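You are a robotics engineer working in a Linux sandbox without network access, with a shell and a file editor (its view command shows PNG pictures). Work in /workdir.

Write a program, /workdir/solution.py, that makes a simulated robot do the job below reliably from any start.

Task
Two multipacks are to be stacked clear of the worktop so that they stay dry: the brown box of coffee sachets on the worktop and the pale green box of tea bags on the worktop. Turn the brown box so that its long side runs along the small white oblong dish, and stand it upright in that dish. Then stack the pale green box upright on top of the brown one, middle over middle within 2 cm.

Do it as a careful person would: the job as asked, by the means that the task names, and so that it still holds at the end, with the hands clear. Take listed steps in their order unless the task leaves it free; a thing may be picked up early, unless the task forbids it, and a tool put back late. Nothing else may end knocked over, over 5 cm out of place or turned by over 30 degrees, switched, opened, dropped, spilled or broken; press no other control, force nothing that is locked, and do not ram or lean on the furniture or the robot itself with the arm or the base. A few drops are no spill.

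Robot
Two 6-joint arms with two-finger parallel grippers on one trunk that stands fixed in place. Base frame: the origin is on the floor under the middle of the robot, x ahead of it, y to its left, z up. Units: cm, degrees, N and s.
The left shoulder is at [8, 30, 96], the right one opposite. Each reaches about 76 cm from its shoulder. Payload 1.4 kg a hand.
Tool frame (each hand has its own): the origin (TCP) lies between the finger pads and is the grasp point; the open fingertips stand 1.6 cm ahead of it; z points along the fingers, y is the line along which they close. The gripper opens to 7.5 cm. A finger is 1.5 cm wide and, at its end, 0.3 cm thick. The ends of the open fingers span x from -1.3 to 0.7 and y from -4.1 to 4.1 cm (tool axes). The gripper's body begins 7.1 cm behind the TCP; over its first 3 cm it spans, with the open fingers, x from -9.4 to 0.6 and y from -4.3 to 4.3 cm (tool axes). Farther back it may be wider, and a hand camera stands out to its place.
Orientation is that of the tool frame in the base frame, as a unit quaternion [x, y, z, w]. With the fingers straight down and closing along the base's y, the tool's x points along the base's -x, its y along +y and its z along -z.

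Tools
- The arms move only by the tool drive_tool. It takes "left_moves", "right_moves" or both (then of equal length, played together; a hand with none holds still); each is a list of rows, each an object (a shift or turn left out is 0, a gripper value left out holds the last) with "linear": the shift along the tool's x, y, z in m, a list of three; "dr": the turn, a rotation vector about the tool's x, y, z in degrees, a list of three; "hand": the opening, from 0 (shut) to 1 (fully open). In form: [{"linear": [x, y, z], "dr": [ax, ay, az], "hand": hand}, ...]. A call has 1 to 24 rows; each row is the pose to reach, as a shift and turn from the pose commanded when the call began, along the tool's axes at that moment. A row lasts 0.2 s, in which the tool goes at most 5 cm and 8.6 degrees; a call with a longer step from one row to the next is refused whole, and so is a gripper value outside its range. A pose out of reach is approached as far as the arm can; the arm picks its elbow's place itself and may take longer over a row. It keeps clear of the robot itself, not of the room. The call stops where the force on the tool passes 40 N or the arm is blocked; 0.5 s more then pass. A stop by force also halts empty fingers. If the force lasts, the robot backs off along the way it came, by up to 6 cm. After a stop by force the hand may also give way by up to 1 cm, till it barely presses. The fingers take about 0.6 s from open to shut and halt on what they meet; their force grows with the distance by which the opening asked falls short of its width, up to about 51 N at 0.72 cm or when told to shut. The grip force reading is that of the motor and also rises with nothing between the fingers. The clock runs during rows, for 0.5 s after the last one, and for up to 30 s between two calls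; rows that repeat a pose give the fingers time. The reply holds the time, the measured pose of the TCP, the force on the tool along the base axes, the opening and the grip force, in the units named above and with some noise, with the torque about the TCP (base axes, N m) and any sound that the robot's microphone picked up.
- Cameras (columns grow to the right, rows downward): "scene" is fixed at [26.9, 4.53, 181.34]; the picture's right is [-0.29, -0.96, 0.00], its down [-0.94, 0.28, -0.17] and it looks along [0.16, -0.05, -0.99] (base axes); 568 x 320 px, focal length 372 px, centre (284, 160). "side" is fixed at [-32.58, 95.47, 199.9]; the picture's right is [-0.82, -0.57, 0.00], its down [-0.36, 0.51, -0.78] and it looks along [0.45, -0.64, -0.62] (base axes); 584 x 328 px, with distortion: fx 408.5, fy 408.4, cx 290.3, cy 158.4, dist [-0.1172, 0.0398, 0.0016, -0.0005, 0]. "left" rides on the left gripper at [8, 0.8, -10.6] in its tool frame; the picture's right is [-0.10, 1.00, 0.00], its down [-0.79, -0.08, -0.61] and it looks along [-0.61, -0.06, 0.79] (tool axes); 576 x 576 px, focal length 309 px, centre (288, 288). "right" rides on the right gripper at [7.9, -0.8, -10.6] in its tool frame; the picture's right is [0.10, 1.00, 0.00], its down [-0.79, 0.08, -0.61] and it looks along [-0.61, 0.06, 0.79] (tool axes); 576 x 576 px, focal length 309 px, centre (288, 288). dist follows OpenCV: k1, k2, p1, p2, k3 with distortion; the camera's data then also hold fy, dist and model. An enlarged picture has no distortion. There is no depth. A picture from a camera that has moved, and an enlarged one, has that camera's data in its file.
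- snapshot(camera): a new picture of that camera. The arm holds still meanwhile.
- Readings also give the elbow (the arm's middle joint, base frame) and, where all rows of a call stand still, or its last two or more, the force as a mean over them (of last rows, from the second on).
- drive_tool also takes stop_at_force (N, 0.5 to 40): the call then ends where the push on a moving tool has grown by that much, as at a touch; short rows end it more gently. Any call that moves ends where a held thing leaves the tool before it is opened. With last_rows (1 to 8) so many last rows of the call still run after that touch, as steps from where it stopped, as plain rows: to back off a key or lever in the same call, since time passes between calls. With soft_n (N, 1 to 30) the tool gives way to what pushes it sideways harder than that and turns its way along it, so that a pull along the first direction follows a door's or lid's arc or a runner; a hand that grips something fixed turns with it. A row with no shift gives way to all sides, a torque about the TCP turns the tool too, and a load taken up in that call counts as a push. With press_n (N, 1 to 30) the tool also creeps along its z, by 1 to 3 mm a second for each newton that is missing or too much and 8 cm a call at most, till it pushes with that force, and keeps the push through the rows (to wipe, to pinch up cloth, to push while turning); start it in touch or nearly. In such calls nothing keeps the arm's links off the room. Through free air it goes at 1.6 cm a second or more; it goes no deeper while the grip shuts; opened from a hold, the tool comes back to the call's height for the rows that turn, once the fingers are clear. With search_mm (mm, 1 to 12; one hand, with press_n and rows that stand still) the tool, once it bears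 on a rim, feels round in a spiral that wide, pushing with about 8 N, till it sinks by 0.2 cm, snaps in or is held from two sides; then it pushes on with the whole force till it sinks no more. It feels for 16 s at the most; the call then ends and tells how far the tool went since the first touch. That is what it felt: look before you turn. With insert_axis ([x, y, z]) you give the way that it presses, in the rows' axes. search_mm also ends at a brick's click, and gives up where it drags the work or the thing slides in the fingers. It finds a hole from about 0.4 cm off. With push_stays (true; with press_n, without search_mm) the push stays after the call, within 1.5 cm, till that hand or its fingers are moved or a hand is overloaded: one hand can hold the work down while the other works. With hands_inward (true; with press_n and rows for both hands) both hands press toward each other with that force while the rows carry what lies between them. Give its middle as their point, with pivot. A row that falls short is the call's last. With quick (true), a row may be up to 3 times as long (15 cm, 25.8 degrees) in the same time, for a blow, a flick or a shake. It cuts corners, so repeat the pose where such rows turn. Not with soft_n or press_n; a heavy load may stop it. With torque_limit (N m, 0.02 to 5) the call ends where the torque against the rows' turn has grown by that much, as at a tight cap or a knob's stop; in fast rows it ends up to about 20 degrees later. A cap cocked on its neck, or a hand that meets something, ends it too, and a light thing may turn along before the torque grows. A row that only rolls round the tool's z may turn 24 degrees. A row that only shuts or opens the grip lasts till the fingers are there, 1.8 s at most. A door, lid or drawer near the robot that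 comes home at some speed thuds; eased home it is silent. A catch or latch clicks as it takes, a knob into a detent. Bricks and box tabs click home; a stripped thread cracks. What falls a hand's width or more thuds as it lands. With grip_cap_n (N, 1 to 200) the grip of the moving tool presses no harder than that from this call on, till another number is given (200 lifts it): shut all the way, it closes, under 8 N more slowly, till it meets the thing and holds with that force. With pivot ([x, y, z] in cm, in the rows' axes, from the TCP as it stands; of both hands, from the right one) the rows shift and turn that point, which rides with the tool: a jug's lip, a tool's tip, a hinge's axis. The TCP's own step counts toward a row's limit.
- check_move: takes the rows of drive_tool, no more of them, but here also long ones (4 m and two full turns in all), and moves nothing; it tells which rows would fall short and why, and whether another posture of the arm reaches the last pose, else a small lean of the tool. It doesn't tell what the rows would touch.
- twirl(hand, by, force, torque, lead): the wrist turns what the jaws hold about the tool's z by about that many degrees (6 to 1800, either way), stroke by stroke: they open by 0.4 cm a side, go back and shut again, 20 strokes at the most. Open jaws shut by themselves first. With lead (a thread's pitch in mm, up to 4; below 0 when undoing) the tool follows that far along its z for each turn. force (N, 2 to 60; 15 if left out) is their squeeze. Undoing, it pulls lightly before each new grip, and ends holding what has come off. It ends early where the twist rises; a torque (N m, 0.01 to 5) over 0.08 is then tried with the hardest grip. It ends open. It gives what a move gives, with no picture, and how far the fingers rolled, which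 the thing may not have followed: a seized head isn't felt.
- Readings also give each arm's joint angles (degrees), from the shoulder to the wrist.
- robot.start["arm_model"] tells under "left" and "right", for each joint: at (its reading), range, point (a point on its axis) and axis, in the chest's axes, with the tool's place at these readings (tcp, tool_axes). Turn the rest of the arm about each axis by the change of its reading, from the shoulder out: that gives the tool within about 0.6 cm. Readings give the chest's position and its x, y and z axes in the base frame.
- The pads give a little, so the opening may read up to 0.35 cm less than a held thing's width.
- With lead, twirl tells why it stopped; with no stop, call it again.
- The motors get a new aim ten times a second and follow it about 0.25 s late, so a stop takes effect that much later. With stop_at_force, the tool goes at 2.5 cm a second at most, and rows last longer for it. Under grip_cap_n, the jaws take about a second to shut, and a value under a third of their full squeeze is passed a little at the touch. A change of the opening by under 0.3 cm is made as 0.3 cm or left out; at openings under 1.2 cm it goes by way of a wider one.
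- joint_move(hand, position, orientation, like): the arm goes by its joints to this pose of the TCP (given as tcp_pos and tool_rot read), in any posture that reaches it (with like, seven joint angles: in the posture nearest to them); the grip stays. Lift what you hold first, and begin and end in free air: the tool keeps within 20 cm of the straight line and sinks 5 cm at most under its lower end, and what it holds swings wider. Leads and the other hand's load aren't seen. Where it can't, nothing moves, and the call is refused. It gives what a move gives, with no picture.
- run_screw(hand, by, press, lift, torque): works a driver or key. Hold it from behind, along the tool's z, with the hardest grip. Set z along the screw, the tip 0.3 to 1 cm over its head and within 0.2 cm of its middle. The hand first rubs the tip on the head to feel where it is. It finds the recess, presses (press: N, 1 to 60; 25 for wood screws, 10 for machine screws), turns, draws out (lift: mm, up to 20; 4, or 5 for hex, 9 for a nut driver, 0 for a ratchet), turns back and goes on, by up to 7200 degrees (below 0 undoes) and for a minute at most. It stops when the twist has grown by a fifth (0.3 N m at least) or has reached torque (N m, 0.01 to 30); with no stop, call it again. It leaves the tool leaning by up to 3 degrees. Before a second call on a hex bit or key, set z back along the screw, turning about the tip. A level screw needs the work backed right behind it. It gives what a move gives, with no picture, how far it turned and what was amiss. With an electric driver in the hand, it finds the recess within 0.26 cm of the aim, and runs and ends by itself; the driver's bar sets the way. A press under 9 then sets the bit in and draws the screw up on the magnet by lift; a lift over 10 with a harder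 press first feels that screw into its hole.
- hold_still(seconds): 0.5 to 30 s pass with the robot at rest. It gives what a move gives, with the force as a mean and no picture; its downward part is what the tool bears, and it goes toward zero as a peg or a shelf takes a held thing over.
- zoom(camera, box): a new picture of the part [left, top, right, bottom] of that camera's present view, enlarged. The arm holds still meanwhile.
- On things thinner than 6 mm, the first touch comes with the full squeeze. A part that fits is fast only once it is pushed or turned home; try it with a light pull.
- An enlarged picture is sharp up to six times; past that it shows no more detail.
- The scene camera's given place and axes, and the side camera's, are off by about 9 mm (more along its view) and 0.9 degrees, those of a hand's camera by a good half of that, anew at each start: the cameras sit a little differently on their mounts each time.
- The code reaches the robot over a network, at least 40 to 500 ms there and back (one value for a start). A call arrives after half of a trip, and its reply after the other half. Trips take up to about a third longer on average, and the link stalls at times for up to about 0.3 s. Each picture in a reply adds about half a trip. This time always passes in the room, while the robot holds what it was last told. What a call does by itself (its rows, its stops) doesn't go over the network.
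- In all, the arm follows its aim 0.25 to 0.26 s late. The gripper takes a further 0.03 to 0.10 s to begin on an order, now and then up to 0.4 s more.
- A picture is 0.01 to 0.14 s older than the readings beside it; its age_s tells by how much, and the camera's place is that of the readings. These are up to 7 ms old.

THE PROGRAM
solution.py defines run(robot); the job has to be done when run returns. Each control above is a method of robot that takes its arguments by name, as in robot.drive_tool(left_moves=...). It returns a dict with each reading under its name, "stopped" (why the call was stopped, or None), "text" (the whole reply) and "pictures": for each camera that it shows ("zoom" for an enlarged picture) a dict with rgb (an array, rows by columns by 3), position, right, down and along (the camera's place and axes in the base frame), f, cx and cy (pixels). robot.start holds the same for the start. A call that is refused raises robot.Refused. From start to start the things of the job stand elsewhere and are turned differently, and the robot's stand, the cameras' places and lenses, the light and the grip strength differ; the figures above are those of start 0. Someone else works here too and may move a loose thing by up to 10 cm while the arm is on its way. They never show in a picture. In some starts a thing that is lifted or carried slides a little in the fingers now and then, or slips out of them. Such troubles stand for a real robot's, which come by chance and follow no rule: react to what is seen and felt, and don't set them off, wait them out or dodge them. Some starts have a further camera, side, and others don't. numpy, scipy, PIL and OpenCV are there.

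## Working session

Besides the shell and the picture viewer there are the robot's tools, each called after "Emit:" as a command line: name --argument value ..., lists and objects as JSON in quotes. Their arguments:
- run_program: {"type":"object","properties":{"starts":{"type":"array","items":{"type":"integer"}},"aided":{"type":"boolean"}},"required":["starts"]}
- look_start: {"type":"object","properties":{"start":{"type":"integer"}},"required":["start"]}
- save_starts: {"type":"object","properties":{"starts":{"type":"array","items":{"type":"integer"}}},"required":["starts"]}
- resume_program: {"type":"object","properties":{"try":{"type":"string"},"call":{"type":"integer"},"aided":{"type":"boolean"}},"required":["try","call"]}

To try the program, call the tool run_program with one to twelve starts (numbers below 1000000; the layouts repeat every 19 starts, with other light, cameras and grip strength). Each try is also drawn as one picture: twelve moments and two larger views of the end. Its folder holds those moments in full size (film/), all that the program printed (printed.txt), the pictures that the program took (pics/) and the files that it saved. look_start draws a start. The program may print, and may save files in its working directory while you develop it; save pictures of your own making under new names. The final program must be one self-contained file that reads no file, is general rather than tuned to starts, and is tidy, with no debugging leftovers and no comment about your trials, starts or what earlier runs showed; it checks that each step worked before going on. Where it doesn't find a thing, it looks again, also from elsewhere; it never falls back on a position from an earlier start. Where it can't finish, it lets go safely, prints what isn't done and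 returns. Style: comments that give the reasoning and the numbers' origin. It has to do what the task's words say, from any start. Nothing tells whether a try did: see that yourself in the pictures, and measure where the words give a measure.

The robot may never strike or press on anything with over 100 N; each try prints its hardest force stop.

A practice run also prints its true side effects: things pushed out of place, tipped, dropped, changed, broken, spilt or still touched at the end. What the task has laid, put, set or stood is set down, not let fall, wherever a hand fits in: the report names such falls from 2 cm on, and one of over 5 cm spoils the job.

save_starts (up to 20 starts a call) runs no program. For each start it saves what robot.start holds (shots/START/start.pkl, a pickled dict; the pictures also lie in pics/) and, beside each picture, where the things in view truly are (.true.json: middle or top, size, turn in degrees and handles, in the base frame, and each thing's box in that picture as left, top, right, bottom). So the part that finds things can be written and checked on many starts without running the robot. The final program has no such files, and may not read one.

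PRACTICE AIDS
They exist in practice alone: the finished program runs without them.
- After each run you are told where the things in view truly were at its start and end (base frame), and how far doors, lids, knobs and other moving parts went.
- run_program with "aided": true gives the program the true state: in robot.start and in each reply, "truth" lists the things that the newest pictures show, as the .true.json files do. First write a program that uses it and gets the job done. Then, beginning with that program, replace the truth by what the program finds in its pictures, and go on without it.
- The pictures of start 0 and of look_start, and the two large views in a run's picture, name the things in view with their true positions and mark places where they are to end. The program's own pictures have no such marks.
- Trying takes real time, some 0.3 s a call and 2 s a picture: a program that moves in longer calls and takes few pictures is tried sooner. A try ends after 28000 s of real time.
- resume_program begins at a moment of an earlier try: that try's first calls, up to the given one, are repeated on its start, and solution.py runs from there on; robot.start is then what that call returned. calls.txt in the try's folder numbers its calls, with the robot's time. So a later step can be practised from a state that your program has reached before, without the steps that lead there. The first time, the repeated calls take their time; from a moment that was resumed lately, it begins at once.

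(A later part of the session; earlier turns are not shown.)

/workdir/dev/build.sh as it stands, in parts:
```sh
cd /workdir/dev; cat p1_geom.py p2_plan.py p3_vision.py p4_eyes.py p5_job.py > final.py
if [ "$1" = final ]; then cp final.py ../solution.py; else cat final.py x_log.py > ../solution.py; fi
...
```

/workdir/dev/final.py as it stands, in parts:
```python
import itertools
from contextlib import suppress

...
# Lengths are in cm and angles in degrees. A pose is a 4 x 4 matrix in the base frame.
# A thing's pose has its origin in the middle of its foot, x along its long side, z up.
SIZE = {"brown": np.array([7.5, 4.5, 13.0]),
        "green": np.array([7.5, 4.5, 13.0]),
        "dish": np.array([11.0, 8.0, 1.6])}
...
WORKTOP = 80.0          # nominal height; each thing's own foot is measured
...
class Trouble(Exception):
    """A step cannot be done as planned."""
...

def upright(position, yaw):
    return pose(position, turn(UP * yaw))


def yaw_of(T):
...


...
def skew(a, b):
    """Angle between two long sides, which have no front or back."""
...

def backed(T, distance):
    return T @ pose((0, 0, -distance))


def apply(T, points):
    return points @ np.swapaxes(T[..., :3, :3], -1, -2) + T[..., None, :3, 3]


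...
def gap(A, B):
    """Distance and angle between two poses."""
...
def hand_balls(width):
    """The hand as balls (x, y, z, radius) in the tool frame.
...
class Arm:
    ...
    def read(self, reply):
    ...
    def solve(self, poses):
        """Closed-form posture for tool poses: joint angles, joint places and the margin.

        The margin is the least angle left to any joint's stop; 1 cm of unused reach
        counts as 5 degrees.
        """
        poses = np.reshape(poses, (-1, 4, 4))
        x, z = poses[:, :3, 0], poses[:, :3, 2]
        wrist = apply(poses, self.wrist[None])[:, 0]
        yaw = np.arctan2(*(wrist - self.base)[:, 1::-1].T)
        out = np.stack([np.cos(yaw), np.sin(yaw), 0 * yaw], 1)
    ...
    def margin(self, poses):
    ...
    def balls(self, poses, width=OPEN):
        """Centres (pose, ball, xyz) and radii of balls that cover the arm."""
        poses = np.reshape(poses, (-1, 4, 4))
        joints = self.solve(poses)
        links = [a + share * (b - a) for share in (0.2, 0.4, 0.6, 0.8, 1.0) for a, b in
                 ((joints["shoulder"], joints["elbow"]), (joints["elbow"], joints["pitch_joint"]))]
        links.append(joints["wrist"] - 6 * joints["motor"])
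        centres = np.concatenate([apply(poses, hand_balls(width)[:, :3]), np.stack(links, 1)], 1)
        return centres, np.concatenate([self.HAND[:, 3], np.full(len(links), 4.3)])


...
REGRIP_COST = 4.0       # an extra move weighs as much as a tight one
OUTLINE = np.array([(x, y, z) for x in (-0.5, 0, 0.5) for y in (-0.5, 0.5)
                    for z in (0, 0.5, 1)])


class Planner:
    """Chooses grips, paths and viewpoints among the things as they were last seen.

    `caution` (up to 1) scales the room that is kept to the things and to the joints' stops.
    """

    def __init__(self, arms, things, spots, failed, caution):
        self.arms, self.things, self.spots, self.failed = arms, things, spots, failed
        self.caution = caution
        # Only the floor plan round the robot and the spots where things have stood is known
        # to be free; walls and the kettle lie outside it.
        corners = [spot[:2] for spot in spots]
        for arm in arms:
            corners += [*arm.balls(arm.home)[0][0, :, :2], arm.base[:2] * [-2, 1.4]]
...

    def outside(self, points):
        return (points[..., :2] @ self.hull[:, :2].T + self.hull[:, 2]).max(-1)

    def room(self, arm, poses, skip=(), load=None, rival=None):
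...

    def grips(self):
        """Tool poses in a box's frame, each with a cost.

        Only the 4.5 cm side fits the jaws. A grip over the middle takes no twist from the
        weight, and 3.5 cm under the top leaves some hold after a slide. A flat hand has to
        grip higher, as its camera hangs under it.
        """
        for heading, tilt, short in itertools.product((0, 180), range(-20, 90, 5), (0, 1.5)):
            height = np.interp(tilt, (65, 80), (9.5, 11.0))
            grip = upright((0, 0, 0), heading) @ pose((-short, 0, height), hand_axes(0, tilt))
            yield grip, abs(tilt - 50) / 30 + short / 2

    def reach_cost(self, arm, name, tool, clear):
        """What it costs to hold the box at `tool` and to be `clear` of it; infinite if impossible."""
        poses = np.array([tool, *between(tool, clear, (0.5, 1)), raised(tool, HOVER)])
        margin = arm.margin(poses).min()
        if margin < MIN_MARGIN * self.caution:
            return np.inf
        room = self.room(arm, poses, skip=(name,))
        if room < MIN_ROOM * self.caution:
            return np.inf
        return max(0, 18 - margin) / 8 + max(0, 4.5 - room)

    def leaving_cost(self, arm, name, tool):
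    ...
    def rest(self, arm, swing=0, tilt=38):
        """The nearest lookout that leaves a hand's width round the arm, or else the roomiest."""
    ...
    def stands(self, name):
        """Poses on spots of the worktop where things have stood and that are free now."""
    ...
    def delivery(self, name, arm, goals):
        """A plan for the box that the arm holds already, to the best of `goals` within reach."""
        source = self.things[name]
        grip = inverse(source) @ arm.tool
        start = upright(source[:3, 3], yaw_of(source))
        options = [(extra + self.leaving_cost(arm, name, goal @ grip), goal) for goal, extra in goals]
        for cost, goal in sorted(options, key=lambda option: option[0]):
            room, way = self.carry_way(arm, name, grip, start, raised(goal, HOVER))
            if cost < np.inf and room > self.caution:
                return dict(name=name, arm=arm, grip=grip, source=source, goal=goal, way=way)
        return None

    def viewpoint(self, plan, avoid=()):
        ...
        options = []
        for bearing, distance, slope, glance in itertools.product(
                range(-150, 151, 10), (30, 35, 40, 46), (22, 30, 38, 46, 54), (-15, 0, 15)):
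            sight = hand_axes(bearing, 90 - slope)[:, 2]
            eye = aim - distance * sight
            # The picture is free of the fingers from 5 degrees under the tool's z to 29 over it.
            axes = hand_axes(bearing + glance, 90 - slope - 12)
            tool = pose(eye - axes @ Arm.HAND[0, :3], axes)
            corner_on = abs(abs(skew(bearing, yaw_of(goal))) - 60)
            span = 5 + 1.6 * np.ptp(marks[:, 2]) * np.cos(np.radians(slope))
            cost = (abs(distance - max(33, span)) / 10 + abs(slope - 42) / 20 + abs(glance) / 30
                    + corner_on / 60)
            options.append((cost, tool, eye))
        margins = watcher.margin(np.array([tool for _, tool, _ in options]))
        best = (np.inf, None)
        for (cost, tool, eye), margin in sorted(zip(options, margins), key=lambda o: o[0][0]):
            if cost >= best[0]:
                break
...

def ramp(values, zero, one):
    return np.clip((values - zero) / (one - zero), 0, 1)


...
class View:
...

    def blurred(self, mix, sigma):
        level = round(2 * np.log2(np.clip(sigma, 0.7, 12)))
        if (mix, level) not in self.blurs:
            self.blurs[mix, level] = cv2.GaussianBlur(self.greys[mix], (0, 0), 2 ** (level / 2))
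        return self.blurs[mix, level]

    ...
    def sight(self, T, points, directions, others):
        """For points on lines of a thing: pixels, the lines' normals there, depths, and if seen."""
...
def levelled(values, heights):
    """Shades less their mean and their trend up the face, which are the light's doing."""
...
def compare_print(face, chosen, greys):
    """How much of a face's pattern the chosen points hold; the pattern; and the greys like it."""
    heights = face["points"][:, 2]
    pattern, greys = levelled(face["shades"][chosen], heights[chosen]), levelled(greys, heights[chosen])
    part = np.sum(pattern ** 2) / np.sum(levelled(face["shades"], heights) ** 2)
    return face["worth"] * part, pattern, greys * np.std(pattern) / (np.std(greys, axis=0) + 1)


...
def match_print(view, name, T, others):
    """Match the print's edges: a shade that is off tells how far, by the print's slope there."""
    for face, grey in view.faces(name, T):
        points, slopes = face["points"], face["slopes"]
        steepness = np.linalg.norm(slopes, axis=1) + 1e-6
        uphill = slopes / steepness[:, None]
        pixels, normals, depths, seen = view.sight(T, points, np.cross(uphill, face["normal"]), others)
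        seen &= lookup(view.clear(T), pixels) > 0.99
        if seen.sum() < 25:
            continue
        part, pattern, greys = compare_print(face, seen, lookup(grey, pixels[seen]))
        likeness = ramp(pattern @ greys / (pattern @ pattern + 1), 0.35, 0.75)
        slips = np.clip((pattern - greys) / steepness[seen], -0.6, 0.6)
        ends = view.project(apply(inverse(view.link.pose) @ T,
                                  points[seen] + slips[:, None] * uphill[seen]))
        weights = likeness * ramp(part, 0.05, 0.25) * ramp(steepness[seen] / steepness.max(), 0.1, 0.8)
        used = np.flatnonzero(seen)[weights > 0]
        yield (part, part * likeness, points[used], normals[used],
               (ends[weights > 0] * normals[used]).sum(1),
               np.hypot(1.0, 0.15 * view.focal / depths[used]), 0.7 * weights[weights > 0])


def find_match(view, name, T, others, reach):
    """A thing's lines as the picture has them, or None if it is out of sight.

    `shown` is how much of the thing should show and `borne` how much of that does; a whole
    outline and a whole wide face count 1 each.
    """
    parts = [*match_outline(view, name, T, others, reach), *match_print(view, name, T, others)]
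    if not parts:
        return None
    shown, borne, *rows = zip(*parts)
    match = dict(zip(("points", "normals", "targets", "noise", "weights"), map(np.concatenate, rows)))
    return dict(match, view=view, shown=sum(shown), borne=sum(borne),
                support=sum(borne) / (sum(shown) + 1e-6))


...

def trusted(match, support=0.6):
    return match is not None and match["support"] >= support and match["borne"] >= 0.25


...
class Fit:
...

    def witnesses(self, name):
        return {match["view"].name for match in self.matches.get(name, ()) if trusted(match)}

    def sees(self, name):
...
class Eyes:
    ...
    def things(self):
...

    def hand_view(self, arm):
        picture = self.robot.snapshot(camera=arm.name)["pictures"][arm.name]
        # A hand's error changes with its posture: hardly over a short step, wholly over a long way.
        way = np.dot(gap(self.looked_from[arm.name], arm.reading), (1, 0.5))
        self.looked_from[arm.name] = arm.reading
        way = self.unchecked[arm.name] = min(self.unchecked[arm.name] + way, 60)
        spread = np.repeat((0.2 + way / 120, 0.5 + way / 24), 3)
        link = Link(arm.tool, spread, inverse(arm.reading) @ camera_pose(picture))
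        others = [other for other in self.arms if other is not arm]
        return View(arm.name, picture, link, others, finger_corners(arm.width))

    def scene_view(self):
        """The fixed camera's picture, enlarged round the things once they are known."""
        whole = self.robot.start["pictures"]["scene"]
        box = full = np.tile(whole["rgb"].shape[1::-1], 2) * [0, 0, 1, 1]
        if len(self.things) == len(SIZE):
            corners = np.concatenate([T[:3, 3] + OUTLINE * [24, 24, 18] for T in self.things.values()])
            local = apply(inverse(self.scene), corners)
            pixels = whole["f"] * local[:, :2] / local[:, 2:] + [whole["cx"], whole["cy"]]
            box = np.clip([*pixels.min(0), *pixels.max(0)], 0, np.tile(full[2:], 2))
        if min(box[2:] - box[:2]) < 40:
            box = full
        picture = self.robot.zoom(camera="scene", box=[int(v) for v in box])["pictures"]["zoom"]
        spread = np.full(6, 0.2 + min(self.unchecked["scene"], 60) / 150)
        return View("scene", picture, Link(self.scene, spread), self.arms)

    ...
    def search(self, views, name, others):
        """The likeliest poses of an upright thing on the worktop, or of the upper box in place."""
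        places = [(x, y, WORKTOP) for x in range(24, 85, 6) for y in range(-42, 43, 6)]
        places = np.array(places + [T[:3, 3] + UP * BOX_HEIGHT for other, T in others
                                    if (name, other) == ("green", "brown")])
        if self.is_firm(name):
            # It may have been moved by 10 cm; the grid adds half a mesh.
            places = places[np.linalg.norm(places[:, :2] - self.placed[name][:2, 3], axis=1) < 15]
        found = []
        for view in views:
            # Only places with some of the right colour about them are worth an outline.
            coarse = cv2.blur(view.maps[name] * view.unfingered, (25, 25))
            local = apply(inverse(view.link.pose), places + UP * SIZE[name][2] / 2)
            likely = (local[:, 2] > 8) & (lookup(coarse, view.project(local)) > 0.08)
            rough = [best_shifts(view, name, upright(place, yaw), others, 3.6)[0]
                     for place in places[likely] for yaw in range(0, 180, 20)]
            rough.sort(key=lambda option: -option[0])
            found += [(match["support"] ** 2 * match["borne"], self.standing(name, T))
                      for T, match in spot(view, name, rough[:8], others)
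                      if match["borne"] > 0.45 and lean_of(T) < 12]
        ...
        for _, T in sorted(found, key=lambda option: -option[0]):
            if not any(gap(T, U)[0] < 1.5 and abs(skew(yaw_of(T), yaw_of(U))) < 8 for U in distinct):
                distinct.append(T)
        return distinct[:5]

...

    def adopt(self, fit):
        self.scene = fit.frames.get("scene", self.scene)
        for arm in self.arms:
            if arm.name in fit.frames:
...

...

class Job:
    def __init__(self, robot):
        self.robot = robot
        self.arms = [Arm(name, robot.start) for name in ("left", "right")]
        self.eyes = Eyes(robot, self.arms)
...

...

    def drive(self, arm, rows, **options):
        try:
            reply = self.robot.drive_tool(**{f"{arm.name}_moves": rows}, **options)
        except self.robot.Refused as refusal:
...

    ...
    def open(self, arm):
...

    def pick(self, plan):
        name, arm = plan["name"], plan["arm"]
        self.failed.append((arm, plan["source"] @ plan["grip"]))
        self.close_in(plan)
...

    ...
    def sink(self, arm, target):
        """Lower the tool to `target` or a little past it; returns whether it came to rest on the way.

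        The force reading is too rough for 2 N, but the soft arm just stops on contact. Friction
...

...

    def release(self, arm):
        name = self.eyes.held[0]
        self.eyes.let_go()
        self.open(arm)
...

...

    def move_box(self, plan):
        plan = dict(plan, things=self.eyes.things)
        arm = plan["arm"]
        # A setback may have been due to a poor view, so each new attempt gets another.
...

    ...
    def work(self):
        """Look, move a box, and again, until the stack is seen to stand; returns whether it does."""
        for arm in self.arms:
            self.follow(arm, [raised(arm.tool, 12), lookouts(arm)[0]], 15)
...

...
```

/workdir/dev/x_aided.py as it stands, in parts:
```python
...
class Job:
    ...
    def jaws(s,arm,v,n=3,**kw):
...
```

Emit:
run_program --starts '[44,45,46,47,48,49,50,51,52,53,54,55]' --aided true

```text
start 44: the program ran to its end; ended at 164 s after 160 calls; force stops 0; side effects: none; picture: runs/012_start44/film.png
truly, at the start (base frame, cm): instant coffee box middle [56.1, -16.7, 87.1], turned -135.0 degrees; soap dish top [40.5, -4.2, 80.4], turned 171.0 degrees; lotus tea box middle [57.7, 18.4, 86.5], turned -135.0 degrees; kettle plug middle [56.4, 40.9, 100.0], turned -45.0 degrees; first ring key middle [62.6, -21.6, 80.6], slid to -0.0 (shut 0.0, open 0.2); soap dish middle [40.5, -4.2, 80.8], turned 171.0 degrees; kettle cord middle [66.5, 27.9, 83.9]; kettle switch middle [78.0, -10.5, 84.4], turned to 0.0 degrees (shut 0.0, open 14.0); hob cord middle [43.6, 10.2, 50.6]
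truly, at the end (base frame, cm): instant coffee box middle [40.7, -4.1, 86.9], turned 171.0 degrees; soap dish top [40.5, -4.2, 80.4], turned 171.0 degrees; lotus tea box middle [40.9, -4.2, 99.9], turned 171.0 degrees; kettle plug middle [56.4, 40.9, 100.0], turned -45.0 degrees; soap dish middle [40.5, -4.2, 80.8], turned 171.0 degrees; first ring key middle [62.6, -21.6, 80.6], slid to -0.0 (shut 0.0, open 0.2); kettle cord middle [66.5, 27.9, 83.9]; hob minus key middle [71.1, -30.1, 80.6], slid to -0.0 (shut 0.0, open 0.2)
truly, parts that move: first ring key slides from 0 (shut) to 2 (open) mm: -0 at the start, -0 to -0 on the way, -0 at the end; kettle switch turns from 0 (shut) to 14 (open) degrees: 0 at the start, 0 to 0 on the way, 0 at the end; hob minus key slides from 0 (shut) to 2 (open) mm: -0 at the start, -0 to -0 on the way, -0 at the end; kettle lid turns from 0 (shut) to 82 (open) degrees: -0 at the start, -0 to -0 on the way, -0 at the end; hob power key slides from 0 (shut) to 2 (open) mm: -0 at the start, -0 to -0 on the way, -0 at the end; hob plus key slides from 0 (shut) to 2 (open) mm: -0 at the start, -0 to -0 on the way, -0 at the end
FAKE green true-belief [3.5 5.4]
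Starting over: the green box has been moved.
Done: the brown box stands along the dish and the green box on top of it.
t=163 calls=160

start 45: the program ran to its end; ended at 190 s after 206 calls; force stops 0; side effects: none; picture: runs/012_start45/film.png
truly, at the start (base frame, cm): instant coffee box middle [56.1, -16.7, 87.1], turned -135.0 degrees; soap dish top [40.0, -1.6, 80.4], turned 52.0 degrees; lotus tea box middle [50.8, 9.3, 86.5], turned -135.0 degrees; hob plug middle [56.4, 40.9, 80.0], turned -45.0 degrees; kettle plug middle [56.4, 40.9, 100.0], turned -45.0 degrees; first ring key middle [62.6, -21.6, 80.6], slid to -0.0 (shut 0.0, open 0.2); kettle cord middle [66.5, 27.9, 83.9]; soap dish middle [40.0, -1.6, 80.8], turned 52.0 degrees; hob cord middle [43.6, 10.2, 50.6]
truly, at the end (base frame, cm): instant coffee box middle [40.4, -1.5, 86.9], turned -129.0 degrees; soap dish top [40.0, -1.6, 80.4], turned 52.0 degrees; lotus tea box middle [40.5, -1.3, 99.9], turned -130.0 degrees; kettle plug middle [56.4, 40.9, 100.0], turned -45.0 degrees; soap dish middle [40.0, -1.6, 80.8], turned 52.0 degrees; hob plug middle [56.4, 40.9, 80.0], turned -45.0 degrees; first ring key middle [62.6, -21.6, 80.6], slid to -0.0 (shut 0.0, open 0.2); kettle cord middle [66.5, 27.9, 83.9]; hob minus key middle [71.1, -30.1, 80.6], slid to -0.0 (shut 0.0, open 0.2)
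truly, parts that move: first ring key slides from 0 (shut) to 2 (open) mm: -0 at the start, -0 to -0 on the way, -0 at the end; hob minus key slides from 0 (shut) to 2 (open) mm: -0 at the start, -0 to -0 on the way, -0 at the end; kettle lid turns from 0 (shut) to 82 (open) degrees: -0 at the start, -0 to -0 on the way, -0 at the end; kettle switch turns from 0 (shut) to 14 (open) degrees: 0 at the start, 0 to 0 on the way, 0 at the end
FAKE brown true-belief [ 1.2 -9.9]
Starting over: the brown box has been moved.
Done: the brown box stands along the dish and the green box on top of it.
t=190 calls=206

start 46: the program ran to its end; ended at 168 s after 160 calls; force stops 0; side effects: none; picture: runs/012_start46/film.png
truly, at the start (base frame, cm): instant coffee box middle [63.2, -16.7, 87.1], turned -135.0 degrees; soap dish top [50.6, -8.4, 80.4], turned -101.0 degrees; lotus tea box middle [54.4, 5.4, 86.5], turned -135.0 degrees; soap dish middle [50.6, -8.4, 80.8], turned -101.0 degrees; hob plug middle [63.5, 40.9, 80.0], turned -45.0 degrees; kettle plug middle [63.5, 40.9, 100.0], turned -45.0 degrees; first ring key middle [69.7, -21.6, 80.6], slid to -0.0 (shut 0.0, open 0.2); kettle cord middle [73.5, 27.9, 83.9]; hob cord middle [50.6, 10.2, 50.6]
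truly, at the end (base frame, cm): instant coffee box middle [51.0, -8.3, 86.9], turned -102.0 degrees; soap dish top [50.6, -8.4, 80.4], turned -101.0 degrees; lotus tea box middle [51.2, -8.5, 99.9], turned -117.0 degrees; kettle plug middle [63.5, 40.9, 100.0], turned -45.0 degrees; soap dish middle [50.6, -8.4, 80.8], turned -101.0 degrees; hob plug middle [63.5, 40.9, 80.0], turned -45.0 degrees; first ring key middle [69.7, -21.6, 80.6], slid to -0.0 (shut 0.0, open 0.2); kettle cord middle [73.5, 27.9, 83.9]
truly, parts that move: first ring key slides from 0 (shut) to 2 (open) mm: -0 at the start, -0 to -0 on the way, -0 at the end; hob minus key slides from 0 (shut) to 2 (open) mm: -0 at the start, -0 to -0 on the way, -0 at the end; kettle switch turns from 0 (shut) to 14 (open) degrees: 0 at the start, 0 to 0 on the way, 0 at the end; kettle lid turns from 0 (shut) to 82 (open) degrees: -0 at the start, -0 to -0 on the way, -0 at the end
FAKE green true-belief [-0.9 -6.9]
Starting over: the green box has been moved.
Done: the brown box stands along the dish and the green box on top of it.
t=167 calls=160

start 47: the program ran to its end; ended at 237 s after 226 calls; force stops 0; side effects: none; picture: runs/012_start47/film.png
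truly, at the start (base frame, cm): instant coffee box middle [59.7, -6.1, 87.1], turned -135.0 degrees; soap dish top [48.6, 3.7, 80.4], turned 89.0 degrees; lotus tea box middle [58.6, 14.6, 86.5], turned -135.0 degrees; soap dish middle [48.6, 3.7, 80.8], turned 89.0 degrees; hob plug middle [60.0, 51.5, 80.0], turned -45.0 degrees; kettle plug middle [60.0, 51.5, 100.0], turned -45.0 degrees; kettle cord middle [70.0, 38.5, 83.9]; first ring key middle [66.1, -11.0, 80.6], slid to -0.0 (shut 0.0, open 0.2); hob minus key middle [74.6, -19.4, 80.6], slid to -0.0 (shut 0.0, open 0.2); hob cord middle [47.1, 20.8, 50.6]; hob power key middle [78.8, -23.7, 80.6], slid to -0.0 (shut 0.0, open 0.2)
truly, at the end (base frame, cm): instant coffee box middle [48.5, 4.0, 86.9], turned -91.0 degrees; soap dish top [48.7, 3.7, 80.4], turned 89.0 degrees; lotus tea box middle [48.7, 4.1, 99.9], turned 88.0 degrees; kettle plug middle [60.0, 51.5, 100.0], turned -45.0 degrees; soap dish middle [48.7, 3.7, 80.8], turned 89.0 degrees; first ring key middle [66.1, -11.0, 80.6], slid to -0.0 (shut 0.0, open 0.2); kettle cord middle [70.0, 38.5, 83.9]; hob plug middle [60.0, 51.5, 80.0], turned -45.0 degrees
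truly, parts that move: first ring key slides from 0 (shut) to 2 (open) mm: -0 at the start, -0 to -0 on the way, -0 at the end; hob minus key slides from 0 (shut) to 2 (open) mm: -0 at the start, -0 to -0 on the way, -0 at the end; hob power key slides from 0 (shut) to 2 (open) mm: -0 at the start, -0 to -0 on the way, -0 at the end; kettle switch turns from 0 (shut) to 14 (open) degrees: 0 at the start, 0 to 0 on the way, 0 at the end; kettle lid turns from 0 (shut) to 82 (open) degrees: -0 at the start, -0 to -0 on the way, -0 at the end; hob plus key slides from 0 (shut) to 2 (open) mm: -0 at the start, -0 to -0 on the way, -0 at the end
FAKE green true-belief [ 8.1 -5.2]
Starting over: the green box has been moved.
Done: the brown box stands along the dish and the green box on top of it.
t=236 calls=226

start 48: the program ran to its end; ended at 166 s after 165 calls; force stops 0; side effects: none; picture: runs/012_start48/film.png
truly, at the start (base frame, cm): instant coffee box middle [56.1, -9.6, 87.1], turned -135.0 degrees; soap dish top [36.9, -3.0, 80.4], turned -121.0 degrees; lotus tea box middle [61.0, 18.8, 86.5], turned -135.0 degrees; hob plug middle [56.4, 47.9, 80.0], turned -45.0 degrees; kettle plug middle [56.4, 47.9, 100.0], turned -45.0 degrees; kettle cord middle [66.5, 35.0, 83.9]; soap dish middle [36.9, -3.0, 80.8], turned -121.0 degrees; first ring key middle [62.6, -14.5, 80.6], slid to -0.0 (shut 0.0, open 0.2); hob minus key middle [71.1, -23.0, 80.6], slid to -0.0 (shut 0.0, open 0.2); hob power key middle [75.3, -27.2, 80.6], slid to -0.0 (shut 0.0, open 0.2); hob cord middle [43.6, 17.2, 50.6]
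truly, at the end (base frame, cm): instant coffee box middle [37.1, -2.5, 86.9], turned -123.0 degrees; soap dish top [36.9, -3.0, 80.4], turned -121.0 degrees; lotus tea box middle [37.1, -2.7, 99.9], turned 87.0 degrees; kettle plug middle [56.4, 47.9, 100.0], turned -45.0 degrees; soap dish middle [36.9, -3.0, 80.8], turned -121.0 degrees; first ring key middle [62.6, -14.5, 80.6], slid to -0.0 (shut 0.0, open 0.2); kettle cord middle [66.5, 35.0, 83.9]; hob plug middle [56.4, 47.9, 80.0], turned -45.0 degrees; hob minus key middle [71.1, -23.0, 80.6], slid to -0.0 (shut 0.0, open 0.2)
truly, parts that move: first ring key slides from 0 (shut) to 2 (open) mm: -0 at the start, -0 to -0 on the way, -0 at the end; hob minus key slides from 0 (shut) to 2 (open) mm: -0 at the start, -0 to -0 on the way, -0 at the end; hob power key slides from 0 (shut) to 2 (open) mm: -0 at the start, -0 to -0 on the way, -0 at the end; kettle switch turns from 0 (shut) to 14 (open) degrees: 0 at the start, 0 to 0 on the way, 0 at the end; kettle lid turns from 0 (shut) to 82 (open) degrees: -0 at the start, -0 to -0 on the way, -0 at the end
FAKE brown true-belief [ 0.6 -7.7]
Starting over: the brown box has been moved.
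Done: the brown box stands along the dish and the green box on top of it.
t=166 calls=165

start 49: the program ran to its end; ended at 160 s after 144 calls; force stops 0; side effects: none; picture: runs/012_start49/film.png
truly, at the start (base frame, cm): instant coffee box middle [56.1, -9.6, 87.1], turned -135.0 degrees; soap dish top [39.0, -3.8, 80.4], turned 21.0 degrees; lotus tea box middle [54.9, 20.4, 86.5], turned -135.0 degrees; hob plug middle [56.4, 47.9, 80.0], turned -45.0 degrees; kettle plug middle [56.4, 47.9, 100.0], turned -45.0 degrees; soap dish middle [39.0, -3.8, 80.8], turned 21.0 degrees; kettle cord middle [66.5, 35.0, 83.9]; first ring key middle [62.6, -14.5, 80.6], slid to -0.0 (shut 0.0, open 0.2); hob cord middle [43.6, 17.2, 50.6]
truly, at the end (base frame, cm): instant coffee box middle [39.5, -3.5, 86.9], turned -160.0 degrees; soap dish top [39.0, -3.8, 80.4], turned 21.0 degrees; lotus tea box middle [39.4, -3.6, 99.9], turned -176.0 degrees; kettle plug middle [56.4, 47.9, 100.0], turned -45.0 degrees; soap dish middle [39.0, -3.8, 80.8], turned 21.0 degrees; first ring key middle [62.6, -14.5, 80.6], slid to -0.0 (shut 0.0, open 0.2); kettle cord middle [66.5, 35.0, 83.9]; hob minus key middle [71.1, -23.0, 80.6], slid to -0.0 (shut 0.0, open 0.2)
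truly, parts that move: first ring key slides from 0 (shut) to 2 (open) mm: -0 at the start, -0 to -0 on the way, -0 at the end; hob minus key slides from 0 (shut) to 2 (open) mm: -0 at the start, -0 to -0 on the way, -0 at the end; kettle lid turns from 0 (shut) to 82 (open) degrees: -0 at the start, -0 to -0 on the way, -0 at the end; kettle switch turns from 0 (shut) to 14 (open) degrees: 0 at the start, 0 to 0 on the way, 0 at the end; hob power key slides from 0 (shut) to 2 (open) mm: -0 at the start, -0 to -0 on the way, -0 at the end; hob plus key slides from 0 (shut) to 2 (open) mm: -0 at the start, -0 to -0 on the way, -0 at the end
FAKE brown true-belief [-0.5 -7.1]
Starting over: the brown box has been moved.
Done: the brown box stands along the dish and the green box on top of it.
t=159 calls=144

start 50: the program ran to its end; ended at 227 s after 190 calls; force stops 0; side effects: none; picture: runs/012_start50/film.png
truly, at the start (base frame, cm): instant coffee box middle [52.6, -13.2, 87.1], turned -135.0 degrees; soap dish top [39.4, -0.4, 80.4], turned -114.0 degrees; lotus tea box middle [47.0, 11.7, 86.5], turned -135.0 degrees; hob plug middle [52.9, 44.4, 80.0], turned -45.0 degrees; kettle plug middle [52.9, 44.4, 100.0], turned -45.0 degrees; kettle cord middle [62.9, 31.4, 83.9]; hob minus key middle [67.5, -26.5, 80.6], slid to -0.0 (shut 0.0, open 0.2); soap dish middle [39.4, -0.4, 80.8], turned -114.0 degrees; hob power key middle [71.8, -30.8, 80.6], slid to -0.0 (shut 0.0, open 0.2); hob plus key middle [76.0, -35.0, 80.6], slid to -0.0 (shut 0.0, open 0.2); hob cord middle [40.0, 13.7, 50.6]; kettle switch middle [74.4, -6.9, 84.4], turned to 0.0 degrees (shut 0.0, open 14.0); kettle base middle [75.8, 4.1, 81.7], turned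 -97.0 degrees
truly, at the end (base frame, cm): instant coffee box middle [39.6, 0.1, 86.9], turned -113.0 degrees; soap dish top [39.4, -0.3, 80.4], turned -114.0 degrees; lotus tea box middle [39.8, 0.1, 99.9], turned -114.0 degrees; kettle plug middle [52.9, 44.4, 100.0], turned -45.0 degrees; first ring key middle [59.0, -18.0, 80.6], slid to -0.0 (shut 0.0, open 0.2); kettle cord middle [62.9, 31.4, 83.9]; soap dish middle [39.4, -0.3, 80.8], turned -114.0 degrees; hob minus key middle [67.5, -26.5, 80.6], slid to -0.0 (shut 0.0, open 0.2); hob power key middle [71.8, -30.8, 80.6], slid to -0.0 (shut 0.0, open 0.2)
truly, parts that move: hob minus key slides from 0 (shut) to 2 (open) mm: -0 at the start, -0 to -0 on the way, -0 at the end; hob power key slides from 0 (shut) to 2 (open) mm: -0 at the start, -0 to -0 on the way, -0 at the end; hob plus key slides from 0 (shut) to 2 (open) mm: -0 at the start, -0 to -0 on the way, -0 at the end; kettle switch turns from 0 (shut) to 14 (open) degrees: 0 at the start, 0 to 0 on the way, 0 at the end; first ring key slides from 0 (shut) to 2 (open) mm: -0 at the start, -0 to -0 on the way, -0 at the end; kettle lid turns from 0 (shut) to 82 (open) degrees: -0 at the start, -0 to -0 on the way, -0 at the end; second ring key slides from 0 (shut) to 2 (open) mm: -0 at the start, -0 to -0 on the way, -0 at the end
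FAKE brown true-belief [4.9 7.2]
Done: the brown box stands along the dish and the green box on top of it.
t=226 calls=190

start 51: the program ran to its end; ended at 153 s after 153 calls; force stops 0; side effects: none; picture: runs/012_start51/film.png
truly, at the start (base frame, cm): instant coffee box middle [59.7, -13.2, 87.1], turned -135.0 degrees; soap dish top [45.0, 2.2, 80.4], turned 70.0 degrees; lotus tea box middle [61.2, 5.3, 86.5], turned -135.0 degrees; hob plug middle [60.0, 44.4, 80.0], turned -45.0 degrees; kettle plug middle [60.0, 44.4, 100.0], turned -45.0 degrees; soap dish middle [45.0, 2.2, 80.8], turned 70.0 degrees; kettle cord middle [70.0, 31.4, 83.9]; hob cord middle [47.1, 13.7, 50.6]
truly, at the end (base frame, cm): instant coffee box middle [45.3, 2.6, 86.9], turned -110.0 degrees; soap dish top [45.1, 2.2, 80.4], turned 70.0 degrees; lotus tea box middle [45.5, 2.7, 99.9], turned -110.0 degrees; kettle plug middle [60.0, 44.4, 100.0], turned -45.0 degrees; soap dish middle [45.1, 2.2, 80.8], turned 70.0 degrees; first ring key middle [66.1, -18.0, 80.6], slid to -0.0 (shut 0.0, open 0.2); hob plug middle [60.0, 44.4, 80.0], turned -45.0 degrees; kettle cord middle [70.0, 31.4, 83.9]
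truly, parts that move: first ring key slides from 0 (shut) to 2 (open) mm: -0 at the start, -0 to -0 on the way, -0 at the end; hob minus key slides from 0 (shut) to 2 (open) mm: -0 at the start, -0 to -0 on the way, -0 at the end; kettle switch turns from 0 (shut) to 14 (open) degrees: 0 at the start, 0 to 0 on the way, 0 at the end; kettle lid turns from 0 (shut) to 82 (open) degrees: -0 at the start, -0 to -0 on the way, -0 at the end; hob power key slides from 0 (shut) to 2 (open) mm: -0 at the start, -0 to -0 on the way, -0 at the end
FAKE brown true-belief [ 2.4 -7.6]
Starting over: the brown box has been moved.
Done: the brown box stands along the dish and the green box on top of it.
t=153 calls=153

start 52: the program ran to its end; ended at 237 s after 221 calls; force stops 0; side effects: none; picture: runs/012_start52/film.png
truly, at the start (base frame, cm): instant coffee box middle [59.7, -13.2, 87.1], turned -135.0 degrees; soap dish top [49.5, 0.8, 80.4], turned 102.0 degrees; lotus tea box middle [59.1, 14.8, 86.5], turned -135.0 degrees; hob plug middle [60.0, 44.4, 80.0], turned -45.0 degrees; kettle plug middle [60.0, 44.4, 100.0], turned -45.0 degrees; first ring key middle [66.1, -18.0, 80.6], slid to -0.0 (shut 0.0, open 0.2); kettle cord middle [70.0, 31.4, 83.9]; soap dish middle [49.5, 0.8, 80.8], turned 102.0 degrees; hob minus key middle [74.6, -26.5, 80.6], slid to -0.0 (shut 0.0, open 0.2); hob cord middle [47.1, 13.7, 50.6]
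truly, at the end (base frame, cm): instant coffee box middle [49.6, 1.0, 86.9], turned -78.0 degrees; soap dish top [49.5, 0.9, 80.4], turned 102.0 degrees; lotus tea box middle [49.8, 1.1, 99.9], turned 102.0 degrees; kettle plug middle [60.0, 44.4, 100.0], turned -45.0 degrees; soap dish middle [49.5, 0.9, 80.8], turned 102.0 degrees; hob plug middle [60.0, 44.4, 80.0], turned -45.0 degrees; first ring key middle [66.1, -18.0, 80.6], slid to -0.0 (shut 0.0, open 0.2); kettle cord middle [70.0, 31.4, 83.9]
truly, parts that move: first ring key slides from 0 (shut) to 2 (open) mm: -0 at the start, -0 to -0 on the way, -0 at the end; hob minus key slides from 0 (shut) to 2 (open) mm: -0 at the start, -0 to -0 on the way, -0 at the end; kettle lid turns from 0 (shut) to 82 (open) degrees: -0 at the start, -0 to -0 on the way, -0 at the end; kettle switch turns from 0 (shut) to 14 (open) degrees: 0 at the start, 0 to 0 on the way, 0 at the end; hob power key slides from 0 (shut) to 2 (open) mm: -0 at the start, -0 to -0 on the way, -0 at the end
FAKE dish true-belief [-7.8 -0.6]
Starting over: the dish has been moved.
Done: the brown box stands along the dish and the green box on top of it.
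t=236 calls=221

start 53: the program ran to its end; ended at 195 s after 163 calls; force stops 0; side effects: none; picture: runs/012_start53/film.png
truly, at the start (base frame, cm): instant coffee box middle [59.7, -13.2, 87.1], turned -135.0 degrees; soap dish top [43.4, -1.6, 80.4], turned 46.0 degrees; lotus tea box middle [61.7, 5.9, 86.5], turned -135.0 degrees; hob plug middle [60.0, 44.4, 80.0], turned -45.0 degrees; soap dish middle [43.4, -1.6, 80.8], turned 46.0 degrees; first ring key middle [66.1, -18.0, 80.6], slid to -0.0 (shut 0.0, open 0.2); kettle cord middle [70.0, 31.4, 83.9]; hob cord middle [47.1, 13.7, 50.6]
truly, at the end (base frame, cm): instant coffee box middle [43.6, -1.2, 86.9], turned -135.0 degrees; soap dish top [43.4, -1.6, 80.4], turned 46.0 degrees; lotus tea box middle [43.9, -1.3, 99.9], turned -135.0 degrees; soap dish middle [43.4, -1.6, 80.8], turned 46.0 degrees; first ring key middle [66.1, -18.0, 80.6], slid to -0.0 (shut 0.0, open 0.2); hob plug middle [60.0, 44.4, 80.0], turned -45.0 degrees; kettle cord middle [70.0, 31.4, 83.9]
truly, parts that move: first ring key slides from 0 (shut) to 2 (open) mm: -0 at the start, -0 to -0 on the way, -0 at the end; kettle lid turns from 0 (shut) to 82 (open) degrees: -0 at the start, -0 to -0 on the way, -0 at the end; hob minus key slides from 0 (shut) to 2 (open) mm: -0 at the start, -0 to -0 on the way, -0 at the end; kettle switch turns from 0 (shut) to 14 (open) degrees: 0 at the start, 0 to 0 on the way, 0 at the end; hob power key slides from 0 (shut) to 2 (open) mm: -0 at the start, -0 to -0 on the way, -0 at the end
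FAKE brown true-belief [ 6.6 -5.4]
Starting over: the brown box has been moved.
Done: the brown box stands along the dish and the green box on top of it.
t=193 calls=163

start 54: the program ran to its end; ended at 259 s after 272 calls; force stops 0; side effects: none; picture: runs/012_start54/film.png
truly, at the start (base frame, cm): instant coffee box middle [56.1, -16.7, 87.1], turned -135.0 degrees; soap dish top [40.0, -13.4, 80.4], turned 40.0 degrees; lotus tea box middle [46.0, -2.3, 86.5], turned -135.0 degrees; soap dish middle [40.0, -13.4, 80.8], turned 40.0 degrees; hob plug middle [56.4, 40.9, 80.0], turned -45.0 degrees; kettle plug middle [56.4, 40.9, 100.0], turned -45.0 degrees; first ring key middle [62.6, -21.6, 80.6], slid to -0.0 (shut 0.0, open 0.2); kettle cord middle [66.5, 27.9, 83.9]; hob minus key middle [71.1, -30.1, 80.6], slid to -0.0 (shut 0.0, open 0.2); hob power key middle [75.3, -34.3, 80.6], slid to -0.0 (shut 0.0, open 0.2); hob plus key middle [79.5, -38.5, 80.6], slid to -0.0 (shut 0.0, open 0.2); kettle switch middle [78.0, -10.5, 84.4], turned to 0.0 degrees (shut 0.0, open 14.0); hob cord middle [43.6, 10.2, 50.6]
truly, at the end (base frame, cm): instant coffee box middle [40.4, -13.2, 86.9], turned -141.0 degrees; soap dish top [40.0, -13.4, 80.4], turned 40.0 degrees; lotus tea box middle [40.8, -13.4, 99.9], turned -143.0 degrees; kettle plug middle [56.4, 40.9, 100.0], turned -45.0 degrees; soap dish middle [40.0, -13.4, 80.8], turned 40.0 degrees; hob plug middle [56.4, 40.9, 80.0], turned -45.0 degrees; kettle cord middle [66.5, 27.9, 83.9]; first ring key middle [62.6, -21.6, 80.6], slid to -0.0 (shut 0.0, open 0.2)
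truly, parts that move: first ring key slides from 0 (shut) to 2 (open) mm: -0 at the start, -0 to -0 on the way, -0 at the end; hob minus key slides from 0 (shut) to 2 (open) mm: -0 at the start, -0 to -0 on the way, -0 at the end; hob power key slides from 0 (shut) to 2 (open) mm: -0 at the start, -0 to -0 on the way, -0 at the end; hob plus key slides from 0 (shut) to 2 (open) mm: -0 at the start, -0 to -0 on the way, -0 at the end; kettle switch turns from 0 (shut) to 14 (open) degrees: 0 at the start, 0 to 0 on the way, 0 at the end; kettle lid turns from 0 (shut) to 82 (open) degrees: -0 at the start, -0 to -0 on the way, -0 at the end
FAKE dish true-belief [-5.3  8.3]
Starting over: the dish has been moved.
Starting over: the green box has slid in the fingers.
Done: the brown box stands along the dish and the green box on top of it.
t=259 calls=272

start 55: the program ran to its end; ended at 144 s after 152 calls; force stops 0; side effects: none; picture: runs/012_start55/film.png
truly, at the start (base frame, cm): instant coffee box middle [63.2, -16.7, 87.1], turned -135.0 degrees; soap dish top [51.6, -8.6, 80.4], turned -169.0 degrees; lotus tea box middle [56.7, 9.3, 86.5], turned -135.0 degrees; soap dish middle [51.6, -8.6, 80.8], turned -169.0 degrees; first ring key middle [69.7, -21.6, 80.6], slid to -0.0 (shut 0.0, open 0.2); kettle cord middle [73.5, 27.9, 83.9]; hob minus key middle [78.1, -30.1, 80.6], slid to -0.0 (shut 0.0, open 0.2); hob cord middle [50.6, 10.2, 50.6]
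truly, at the end (base frame, cm): instant coffee box middle [52.0, -8.2, 86.9], turned -170.0 degrees; soap dish top [51.6, -8.6, 80.4], turned -169.0 degrees; lotus tea box middle [52.5, -8.4, 99.9], turned -169.0 degrees; kettle plug middle [63.5, 40.9, 100.0], turned -45.0 degrees; soap dish middle [51.6, -8.6, 80.8], turned -169.0 degrees; hob plug middle [63.5, 40.9, 80.0], turned -45.0 degrees; first ring key middle [69.7, -21.6, 80.6], slid to -0.0 (shut 0.0, open 0.2); kettle cord middle [73.5, 27.9, 83.9]
truly, parts that move: first ring key slides from 0 (shut) to 2 (open) mm: -0 at the start, -0 to -0 on the way, -0 at the end; hob minus key slides from 0 (shut) to 2 (open) mm: -0 at the start, -0 to -0 on the way, -0 at the end; kettle lid turns from 0 (shut) to 82 (open) degrees: -0 at the start, -0 to -0 on the way, -0 at the end; kettle switch turns from 0 (shut) to 14 (open) degrees: 0 at the start, 0 to 0 on the way, 0 at the end; hob power key slides from 0 (shut) to 2 (open) mm: -0 at the start, -0 to -0 on the way, -0 at the end
FAKE brown true-belief [4.9 1.9]
Starting over: the brown box has been moved.
Done: the brown box stands along the dish and the green box on top of it.
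t=144 calls=152
```

```bash
cd /workdir/dev; cp final.py final_011.py; cat > lint.py <<'EOF'
import ast,sys,collections
src=open(sys.argv[1]).read(); t=ast.parse(src)
uses=collections.Counter()
for n in ast.walk(t):
    if isinstance(n,ast.Name) and isinstance(n.ctx,ast.Load): uses[n.id]+=1
    if isinstance(n,ast.Attribute) and isinstance(n.ctx,ast.Load): uses[n.attr]+=1
for n in ast.walk(t):
    if isinstance(n,(ast.FunctionDef,ast.ClassDef)):
        if not uses[n.name] and not n.name.startswith('__'): print('unused',n.name)
        if not ast.get_docstring(n) and not n.name.startswith('__'): print('nodoc',n.name,n.end_lineno-n.lineno,end='; ')
    if isinstance(n,ast.Attribute) and isinstance(n.ctx,ast.Store) and not uses[n.attr]: print('unused attr',n.attr)
    if isinstance(n,ast.FunctionDef):
        ld={m.id for m in ast.walk(n) if isinstance(m,ast.Name) and isinstance(m.ctx,ast.Load)}
        for m in ast.walk(n):
            if isinstance(m,ast.Name) and isinstance(m.ctx,ast.Store) and m.id not in ld and m.id!='_': print('\nunused local',n.name,m.id)
        for a in n.args.args:
            if a.arg not in ld: print('\nunused arg',n.name,a.arg)
for n in t.body:
    if isinstance(n,ast.Assign):
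        for m in ast.walk(n.targets[0]):
            if isinstance(m,ast.Name) and not uses[m.id]: print('\nunused const',m.id)
print()
for i,l in enumerate(src.split('\n'),1):
    if len(l)>100 or l!=l.rstrip(): print('long',i,len(l))
EOF
python3 lint.py final.py; grep -n '"angles"\|"across"\|angles=\|across=' final.py
```

```text
nodoc pose 3; nodoc turn 1; nodoc turn_vector 1; nodoc upright 1; nodoc yaw_of 1; nodoc lean_of 1; nodoc raised 1; nodoc backed 1; nodoc apply 1; nodoc inverse 1; nodoc ramp 1; nodoc trusted 1; nodoc camera_pose 2; nodoc Job 319; unused run
nodoc run 8; nodoc tool 1; nodoc read 3; nodoc margin 1; nodoc other 1; nodoc outside 1; 
unused arg grips self
nodoc leaving_cost 2; nodoc set 2; nodoc frame 1; nodoc pose 1; nodoc chain 1; nodoc project 1; nodoc blurred 4; nodoc between_fingers 1; nodoc others 1; nodoc find_matches 5; nodoc total 1; nodoc witnesses 1; nodoc sees 1; nodoc things 4; nodoc holds 1; nodoc is_firm 1; nodoc hand_view 9; nodoc fit 10; nodoc measure_anew 2; nodoc adopt 17; nodoc let_go 1; nodoc planner 1; nodoc empty_arms 1; nodoc drive 12; nodoc open 1; nodoc pick 13; nodoc release 5; nodoc move_box 11; nodoc merit 2; 
long 322 102
long 458 102
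long 781 104
long 860 103
long 869 103
long 886 102
long 1075 103
long 1131 101
long 1451 102
long 1529 101
197:        return dict(angles=angles, margin=margin, shoulder=shoulder, elbow=elbow, across=across,
```

```bash
cd /workdir/dev; cat > /tmp/ed.py <<'EOF'
def edit(path,pairs):
    s=open(path).read()
    for a,b in pairs:
        assert s.count(a)==1,(path,a,s.count(a))
        s=s.replace(a,b)
    open(path,'w').write(s)

edit('p1_geom.py',[
('import itertools\n','''"""Stand the brown box along the white dish, then stack the green box on top of it.

The program repeats one round until the stack is seen to stand:

1. Survey. Models of the three things are fitted to the pictures of both hands and of the fixed
   camera. The same fit tells how far the hands are from where the motors read them.
2. Plan. An arm, a grip and a way are chosen that keep clear of the things and of the joints'
   stops. A box that no single grip can take to its place is first turned where it stands.
3. Move. One hand closes in, grips, carries and sets down in short steps with a look after each,
   while the other hand's camera watches from the side.

Whatever goes wrong on the way (a slip, a thing that was moved, a poor view) ends the round, and
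the next one starts from what is then seen.
"""
import itertools
'''),
('''# A thing's pose has its origin in the middle of its foot, x along its long side, z up.
''','''# A thing's pose has its origin in the middle of its foot, x along its long side, z up.
# The sizes (length, width, height) belong to these products; their places are always measured.
'''),
('''def upright(position, yaw):
''','''def upright(position, yaw):
    """The pose of something that stands at `position`, turned about the vertical."""
'''),
('''def backed(T, distance):
''','''def backed(T, distance):
    """A tool pose drawn back along its fingers."""
'''),
('''def apply(T, points):
''','''def apply(T, points):
    """Points of a frame in that frame's parent; T may be a stack of poses."""
'''),
('''        """Closed-form posture for tool poses: joint angles, joint places and the margin.
''','''        """Closed-form posture for tool poses: the joints' places and the margin.
'''),
('''        return dict(angles=angles, margin=margin, shoulder=shoulder, elbow=elbow, across=across,
                    pitch_joint=pitch_joint, wrist=wrist, motor=motor)
''','''        return dict(margin=margin, shoulder=shoulder, elbow=elbow, pitch_joint=pitch_joint,
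                    wrist=wrist, motor=motor)
'''),
('''        centres = np.concatenate([apply(poses, hand_balls(width)[:, :3]), np.stack(links, 1)], 1)
''','''        # The links and motors are some 8 cm thick; the wrist's motor stands out by 6 cm.
        centres = np.concatenate([apply(poses, hand_balls(width)[:, :3]), np.stack(links, 1)], 1)
'''),
])

edit('p2_plan.py',[
('''OUTLINE = np.array([(x, y, z) for x in (-0.5, 0, 0.5) for y in (-0.5, 0.5)
                    for z in (0, 0.5, 1)])
''','''# Points on a box, as shares of its size.
OUTLINE = np.array([(x, y, z) for x in (-0.5, 0, 0.5) for y in (-0.5, 0.5) for z in (0, 0.5, 1)])
'''),
('''    `caution` (up to 1) scales the room that is kept to the things and to the joints' stops.
''','''    `caution` (up to 1) scales the room that is kept to the things and to the joints' stops.
    Costs only rank the choices: 1 is about what a centimetre less of room is worth.
'''),
('''    def outside(self, points):
''','''    def outside(self, points):
        """How far points lie outside the floor plan that is known to be free."""
'''),
('''    def grips(self):
''','''    @staticmethod
    def grips():
'''),
('''        """What it costs to hold the box at `tool` and to be `clear` of it; infinite if impossible."""
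''','''        """The cost of holding the box at `tool` and being `clear` of it; infinite if impossible."""
'''),
('''        options = [(extra + self.leaving_cost(arm, name, goal @ grip), goal) for goal, extra in goals]
''','''        options = [(extra + self.leaving_cost(arm, name, goal @ grip), goal)
                   for goal, extra in goals]
'''),
('''            corner_on = abs(abs(skew(bearing, yaw_of(goal))) - 60)
''','''            # Best is a view from above and corner on, as near as still takes in all the marks.
            corner_on = abs(abs(skew(bearing, yaw_of(goal))) - 60)
'''),
])

edit('p3_vision.py',[
('''def ramp(values, zero, one):
''','''def ramp(values, zero, one):
    """A soft threshold: 0 at `zero` and beyond, 1 at `one` and beyond."""
'''),
('''    def blurred(self, mix, sigma):
''','''    def blurred(self, mix, sigma):
        """A grey picture, blurred by about `sigma` pixels; kept in steps of half an octave."""
'''),
('''    pattern, greys = levelled(face["shades"][chosen], heights[chosen]), levelled(greys, heights[chosen])
''','''    pattern = levelled(face["shades"][chosen], heights[chosen])
    greys = levelled(greys, heights[chosen])
'''),
('''        pixels, normals, depths, seen = view.sight(T, points, np.cross(uphill, face["normal"]), others)
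''','''        edges = np.cross(uphill, face["normal"])
        pixels, normals, depths, seen = view.sight(T, points, edges, others)
'''),
('''        weights = likeness * ramp(part, 0.05, 0.25) * ramp(steepness[seen] / steepness.max(), 0.1, 0.8)
''','''        sharpness = ramp(steepness[seen] / steepness.max(), 0.1, 0.8)
        weights = likeness * ramp(part, 0.05, 0.25) * sharpness
'''),
('''    match = dict(zip(("points", "normals", "targets", "noise", "weights"), map(np.concatenate, rows)))
    return dict(match, view=view, shown=sum(shown), borne=sum(borne),
                support=sum(borne) / (sum(shown) + 1e-6))
''','''    points, normals, targets, noise, weights = map(np.concatenate, rows)
    return dict(view=view, points=points, normals=normals, targets=targets, noise=noise,
                weights=weights, shown=sum(shown), borne=sum(borne),
                support=sum(borne) / (sum(shown) + 1e-6))
'''),
('''def trusted(match, support=0.6):
''','''def trusted(match, support=0.6):
    """Whether most of what should show does, and that is a quarter of an outline at least."""
'''),
])

edit('p4_eyes.py',[
('''    def witnesses(self, name):
''','''    def witnesses(self, name):
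        """The cameras that clearly show the thing where the fit has it."""
'''),
('''    def hand_view(self, arm):
''','''    def hand_view(self, arm):
        """A new picture by a hand's camera, whose pose may be up to 0.7 cm and 3 degrees off."""
'''),
('''            corners = np.concatenate([T[:3, 3] + OUTLINE * [24, 24, 18] for T in self.things.values()])
''','''            # 12 cm each way keeps a thing in view that has been moved.
            corners = np.concatenate([T[:3, 3] + OUTLINE * [24, 24, 18]
                                      for T in self.things.values()])
'''),
('''            if not any(gap(T, U)[0] < 1.5 and abs(skew(yaw_of(T), yaw_of(U))) < 8 for U in distinct):
''','''            if all(gap(T, U)[0] > 1.5 or abs(skew(yaw_of(T), yaw_of(U))) > 8 for U in distinct):
'''),
('''        places = [(x, y, WORKTOP) for x in range(24, 85, 6) for y in range(-42, 43, 6)]
''','''        # A 6 cm grid over all that the arms can reach.
        places = [(x, y, WORKTOP) for x in range(24, 85, 6) for y in range(-42, 43, 6)]
'''),
('''    def adopt(self, fit):
''','''    def adopt(self, fit):
        """Take over the cameras' errors from a fit, and the poses of the things that it sees."""
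'''),
])

edit('p5_job.py',[
('''class Job:
''','''class Job:
    """Moves the arms; every step that fails its check raises Trouble."""

'''),
('''    def drive(self, arm, rows, **options):
''','''    def drive(self, arm, rows, **options):
        """One call of drive_tool, checked for a stop and for a box that has left the jaws."""
'''),
('''    def pick(self, plan):
''','''    def pick(self, plan):
        """Grip the box and lift it; the grip counts as failed until the jaws hold the box."""
'''),
('''        """Lower the tool to `target` or a little past it; returns whether it came to rest on the way.
''','''        """Lower the tool to `target` or a little past it; returns whether it came to rest.
'''),
('''    def release(self, arm):
''','''    def release(self, arm):
        """Open, withdraw along the box's sides, and see how it has come to stand."""
'''),
('''    def move_box(self, plan):
''','''    def move_box(self, plan):
        """Post the idle hand's camera, then take one box to the plan's goal."""
'''),
('''        """Look, move a box, and again, until the stack is seen to stand; returns whether it does."""
''','''        """Look, move a box, and again, till the stack is seen to stand; returns whether it does."""
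        # Nothing has been seen yet, so the hands first rise well over the boxes' 13 cm.
'''),
])
EOF
python3 /tmp/ed.py; sh build.sh; python3 lint.py final.py | tail -5; grep -n "angles\|across" t_plan.py | head
```

```text
1674 ../solution.py
nodoc pose 3; nodoc turn 1; nodoc turn_vector 1; nodoc yaw_of 1; nodoc lean_of 1; nodoc raised 1; nodoc inverse 1; nodoc camera_pose 2; unused run
nodoc run 8; nodoc tool 1; nodoc read 3; nodoc margin 1; nodoc other 1; nodoc leaving_cost 2; nodoc set 2; nodoc frame 1; nodoc pose 1; nodoc chain 1; nodoc project 1; nodoc between_fingers 1; nodoc others 1; nodoc find_matches 5; nodoc total 1; nodoc sees 1; nodoc things 4; nodoc holds 1; nodoc is_firm 1; nodoc fit 10; nodoc measure_anew 2; nodoc let_go 1; nodoc planner 1; nodoc empty_arms 1; nodoc open 1; nodoc merit 2; 
```

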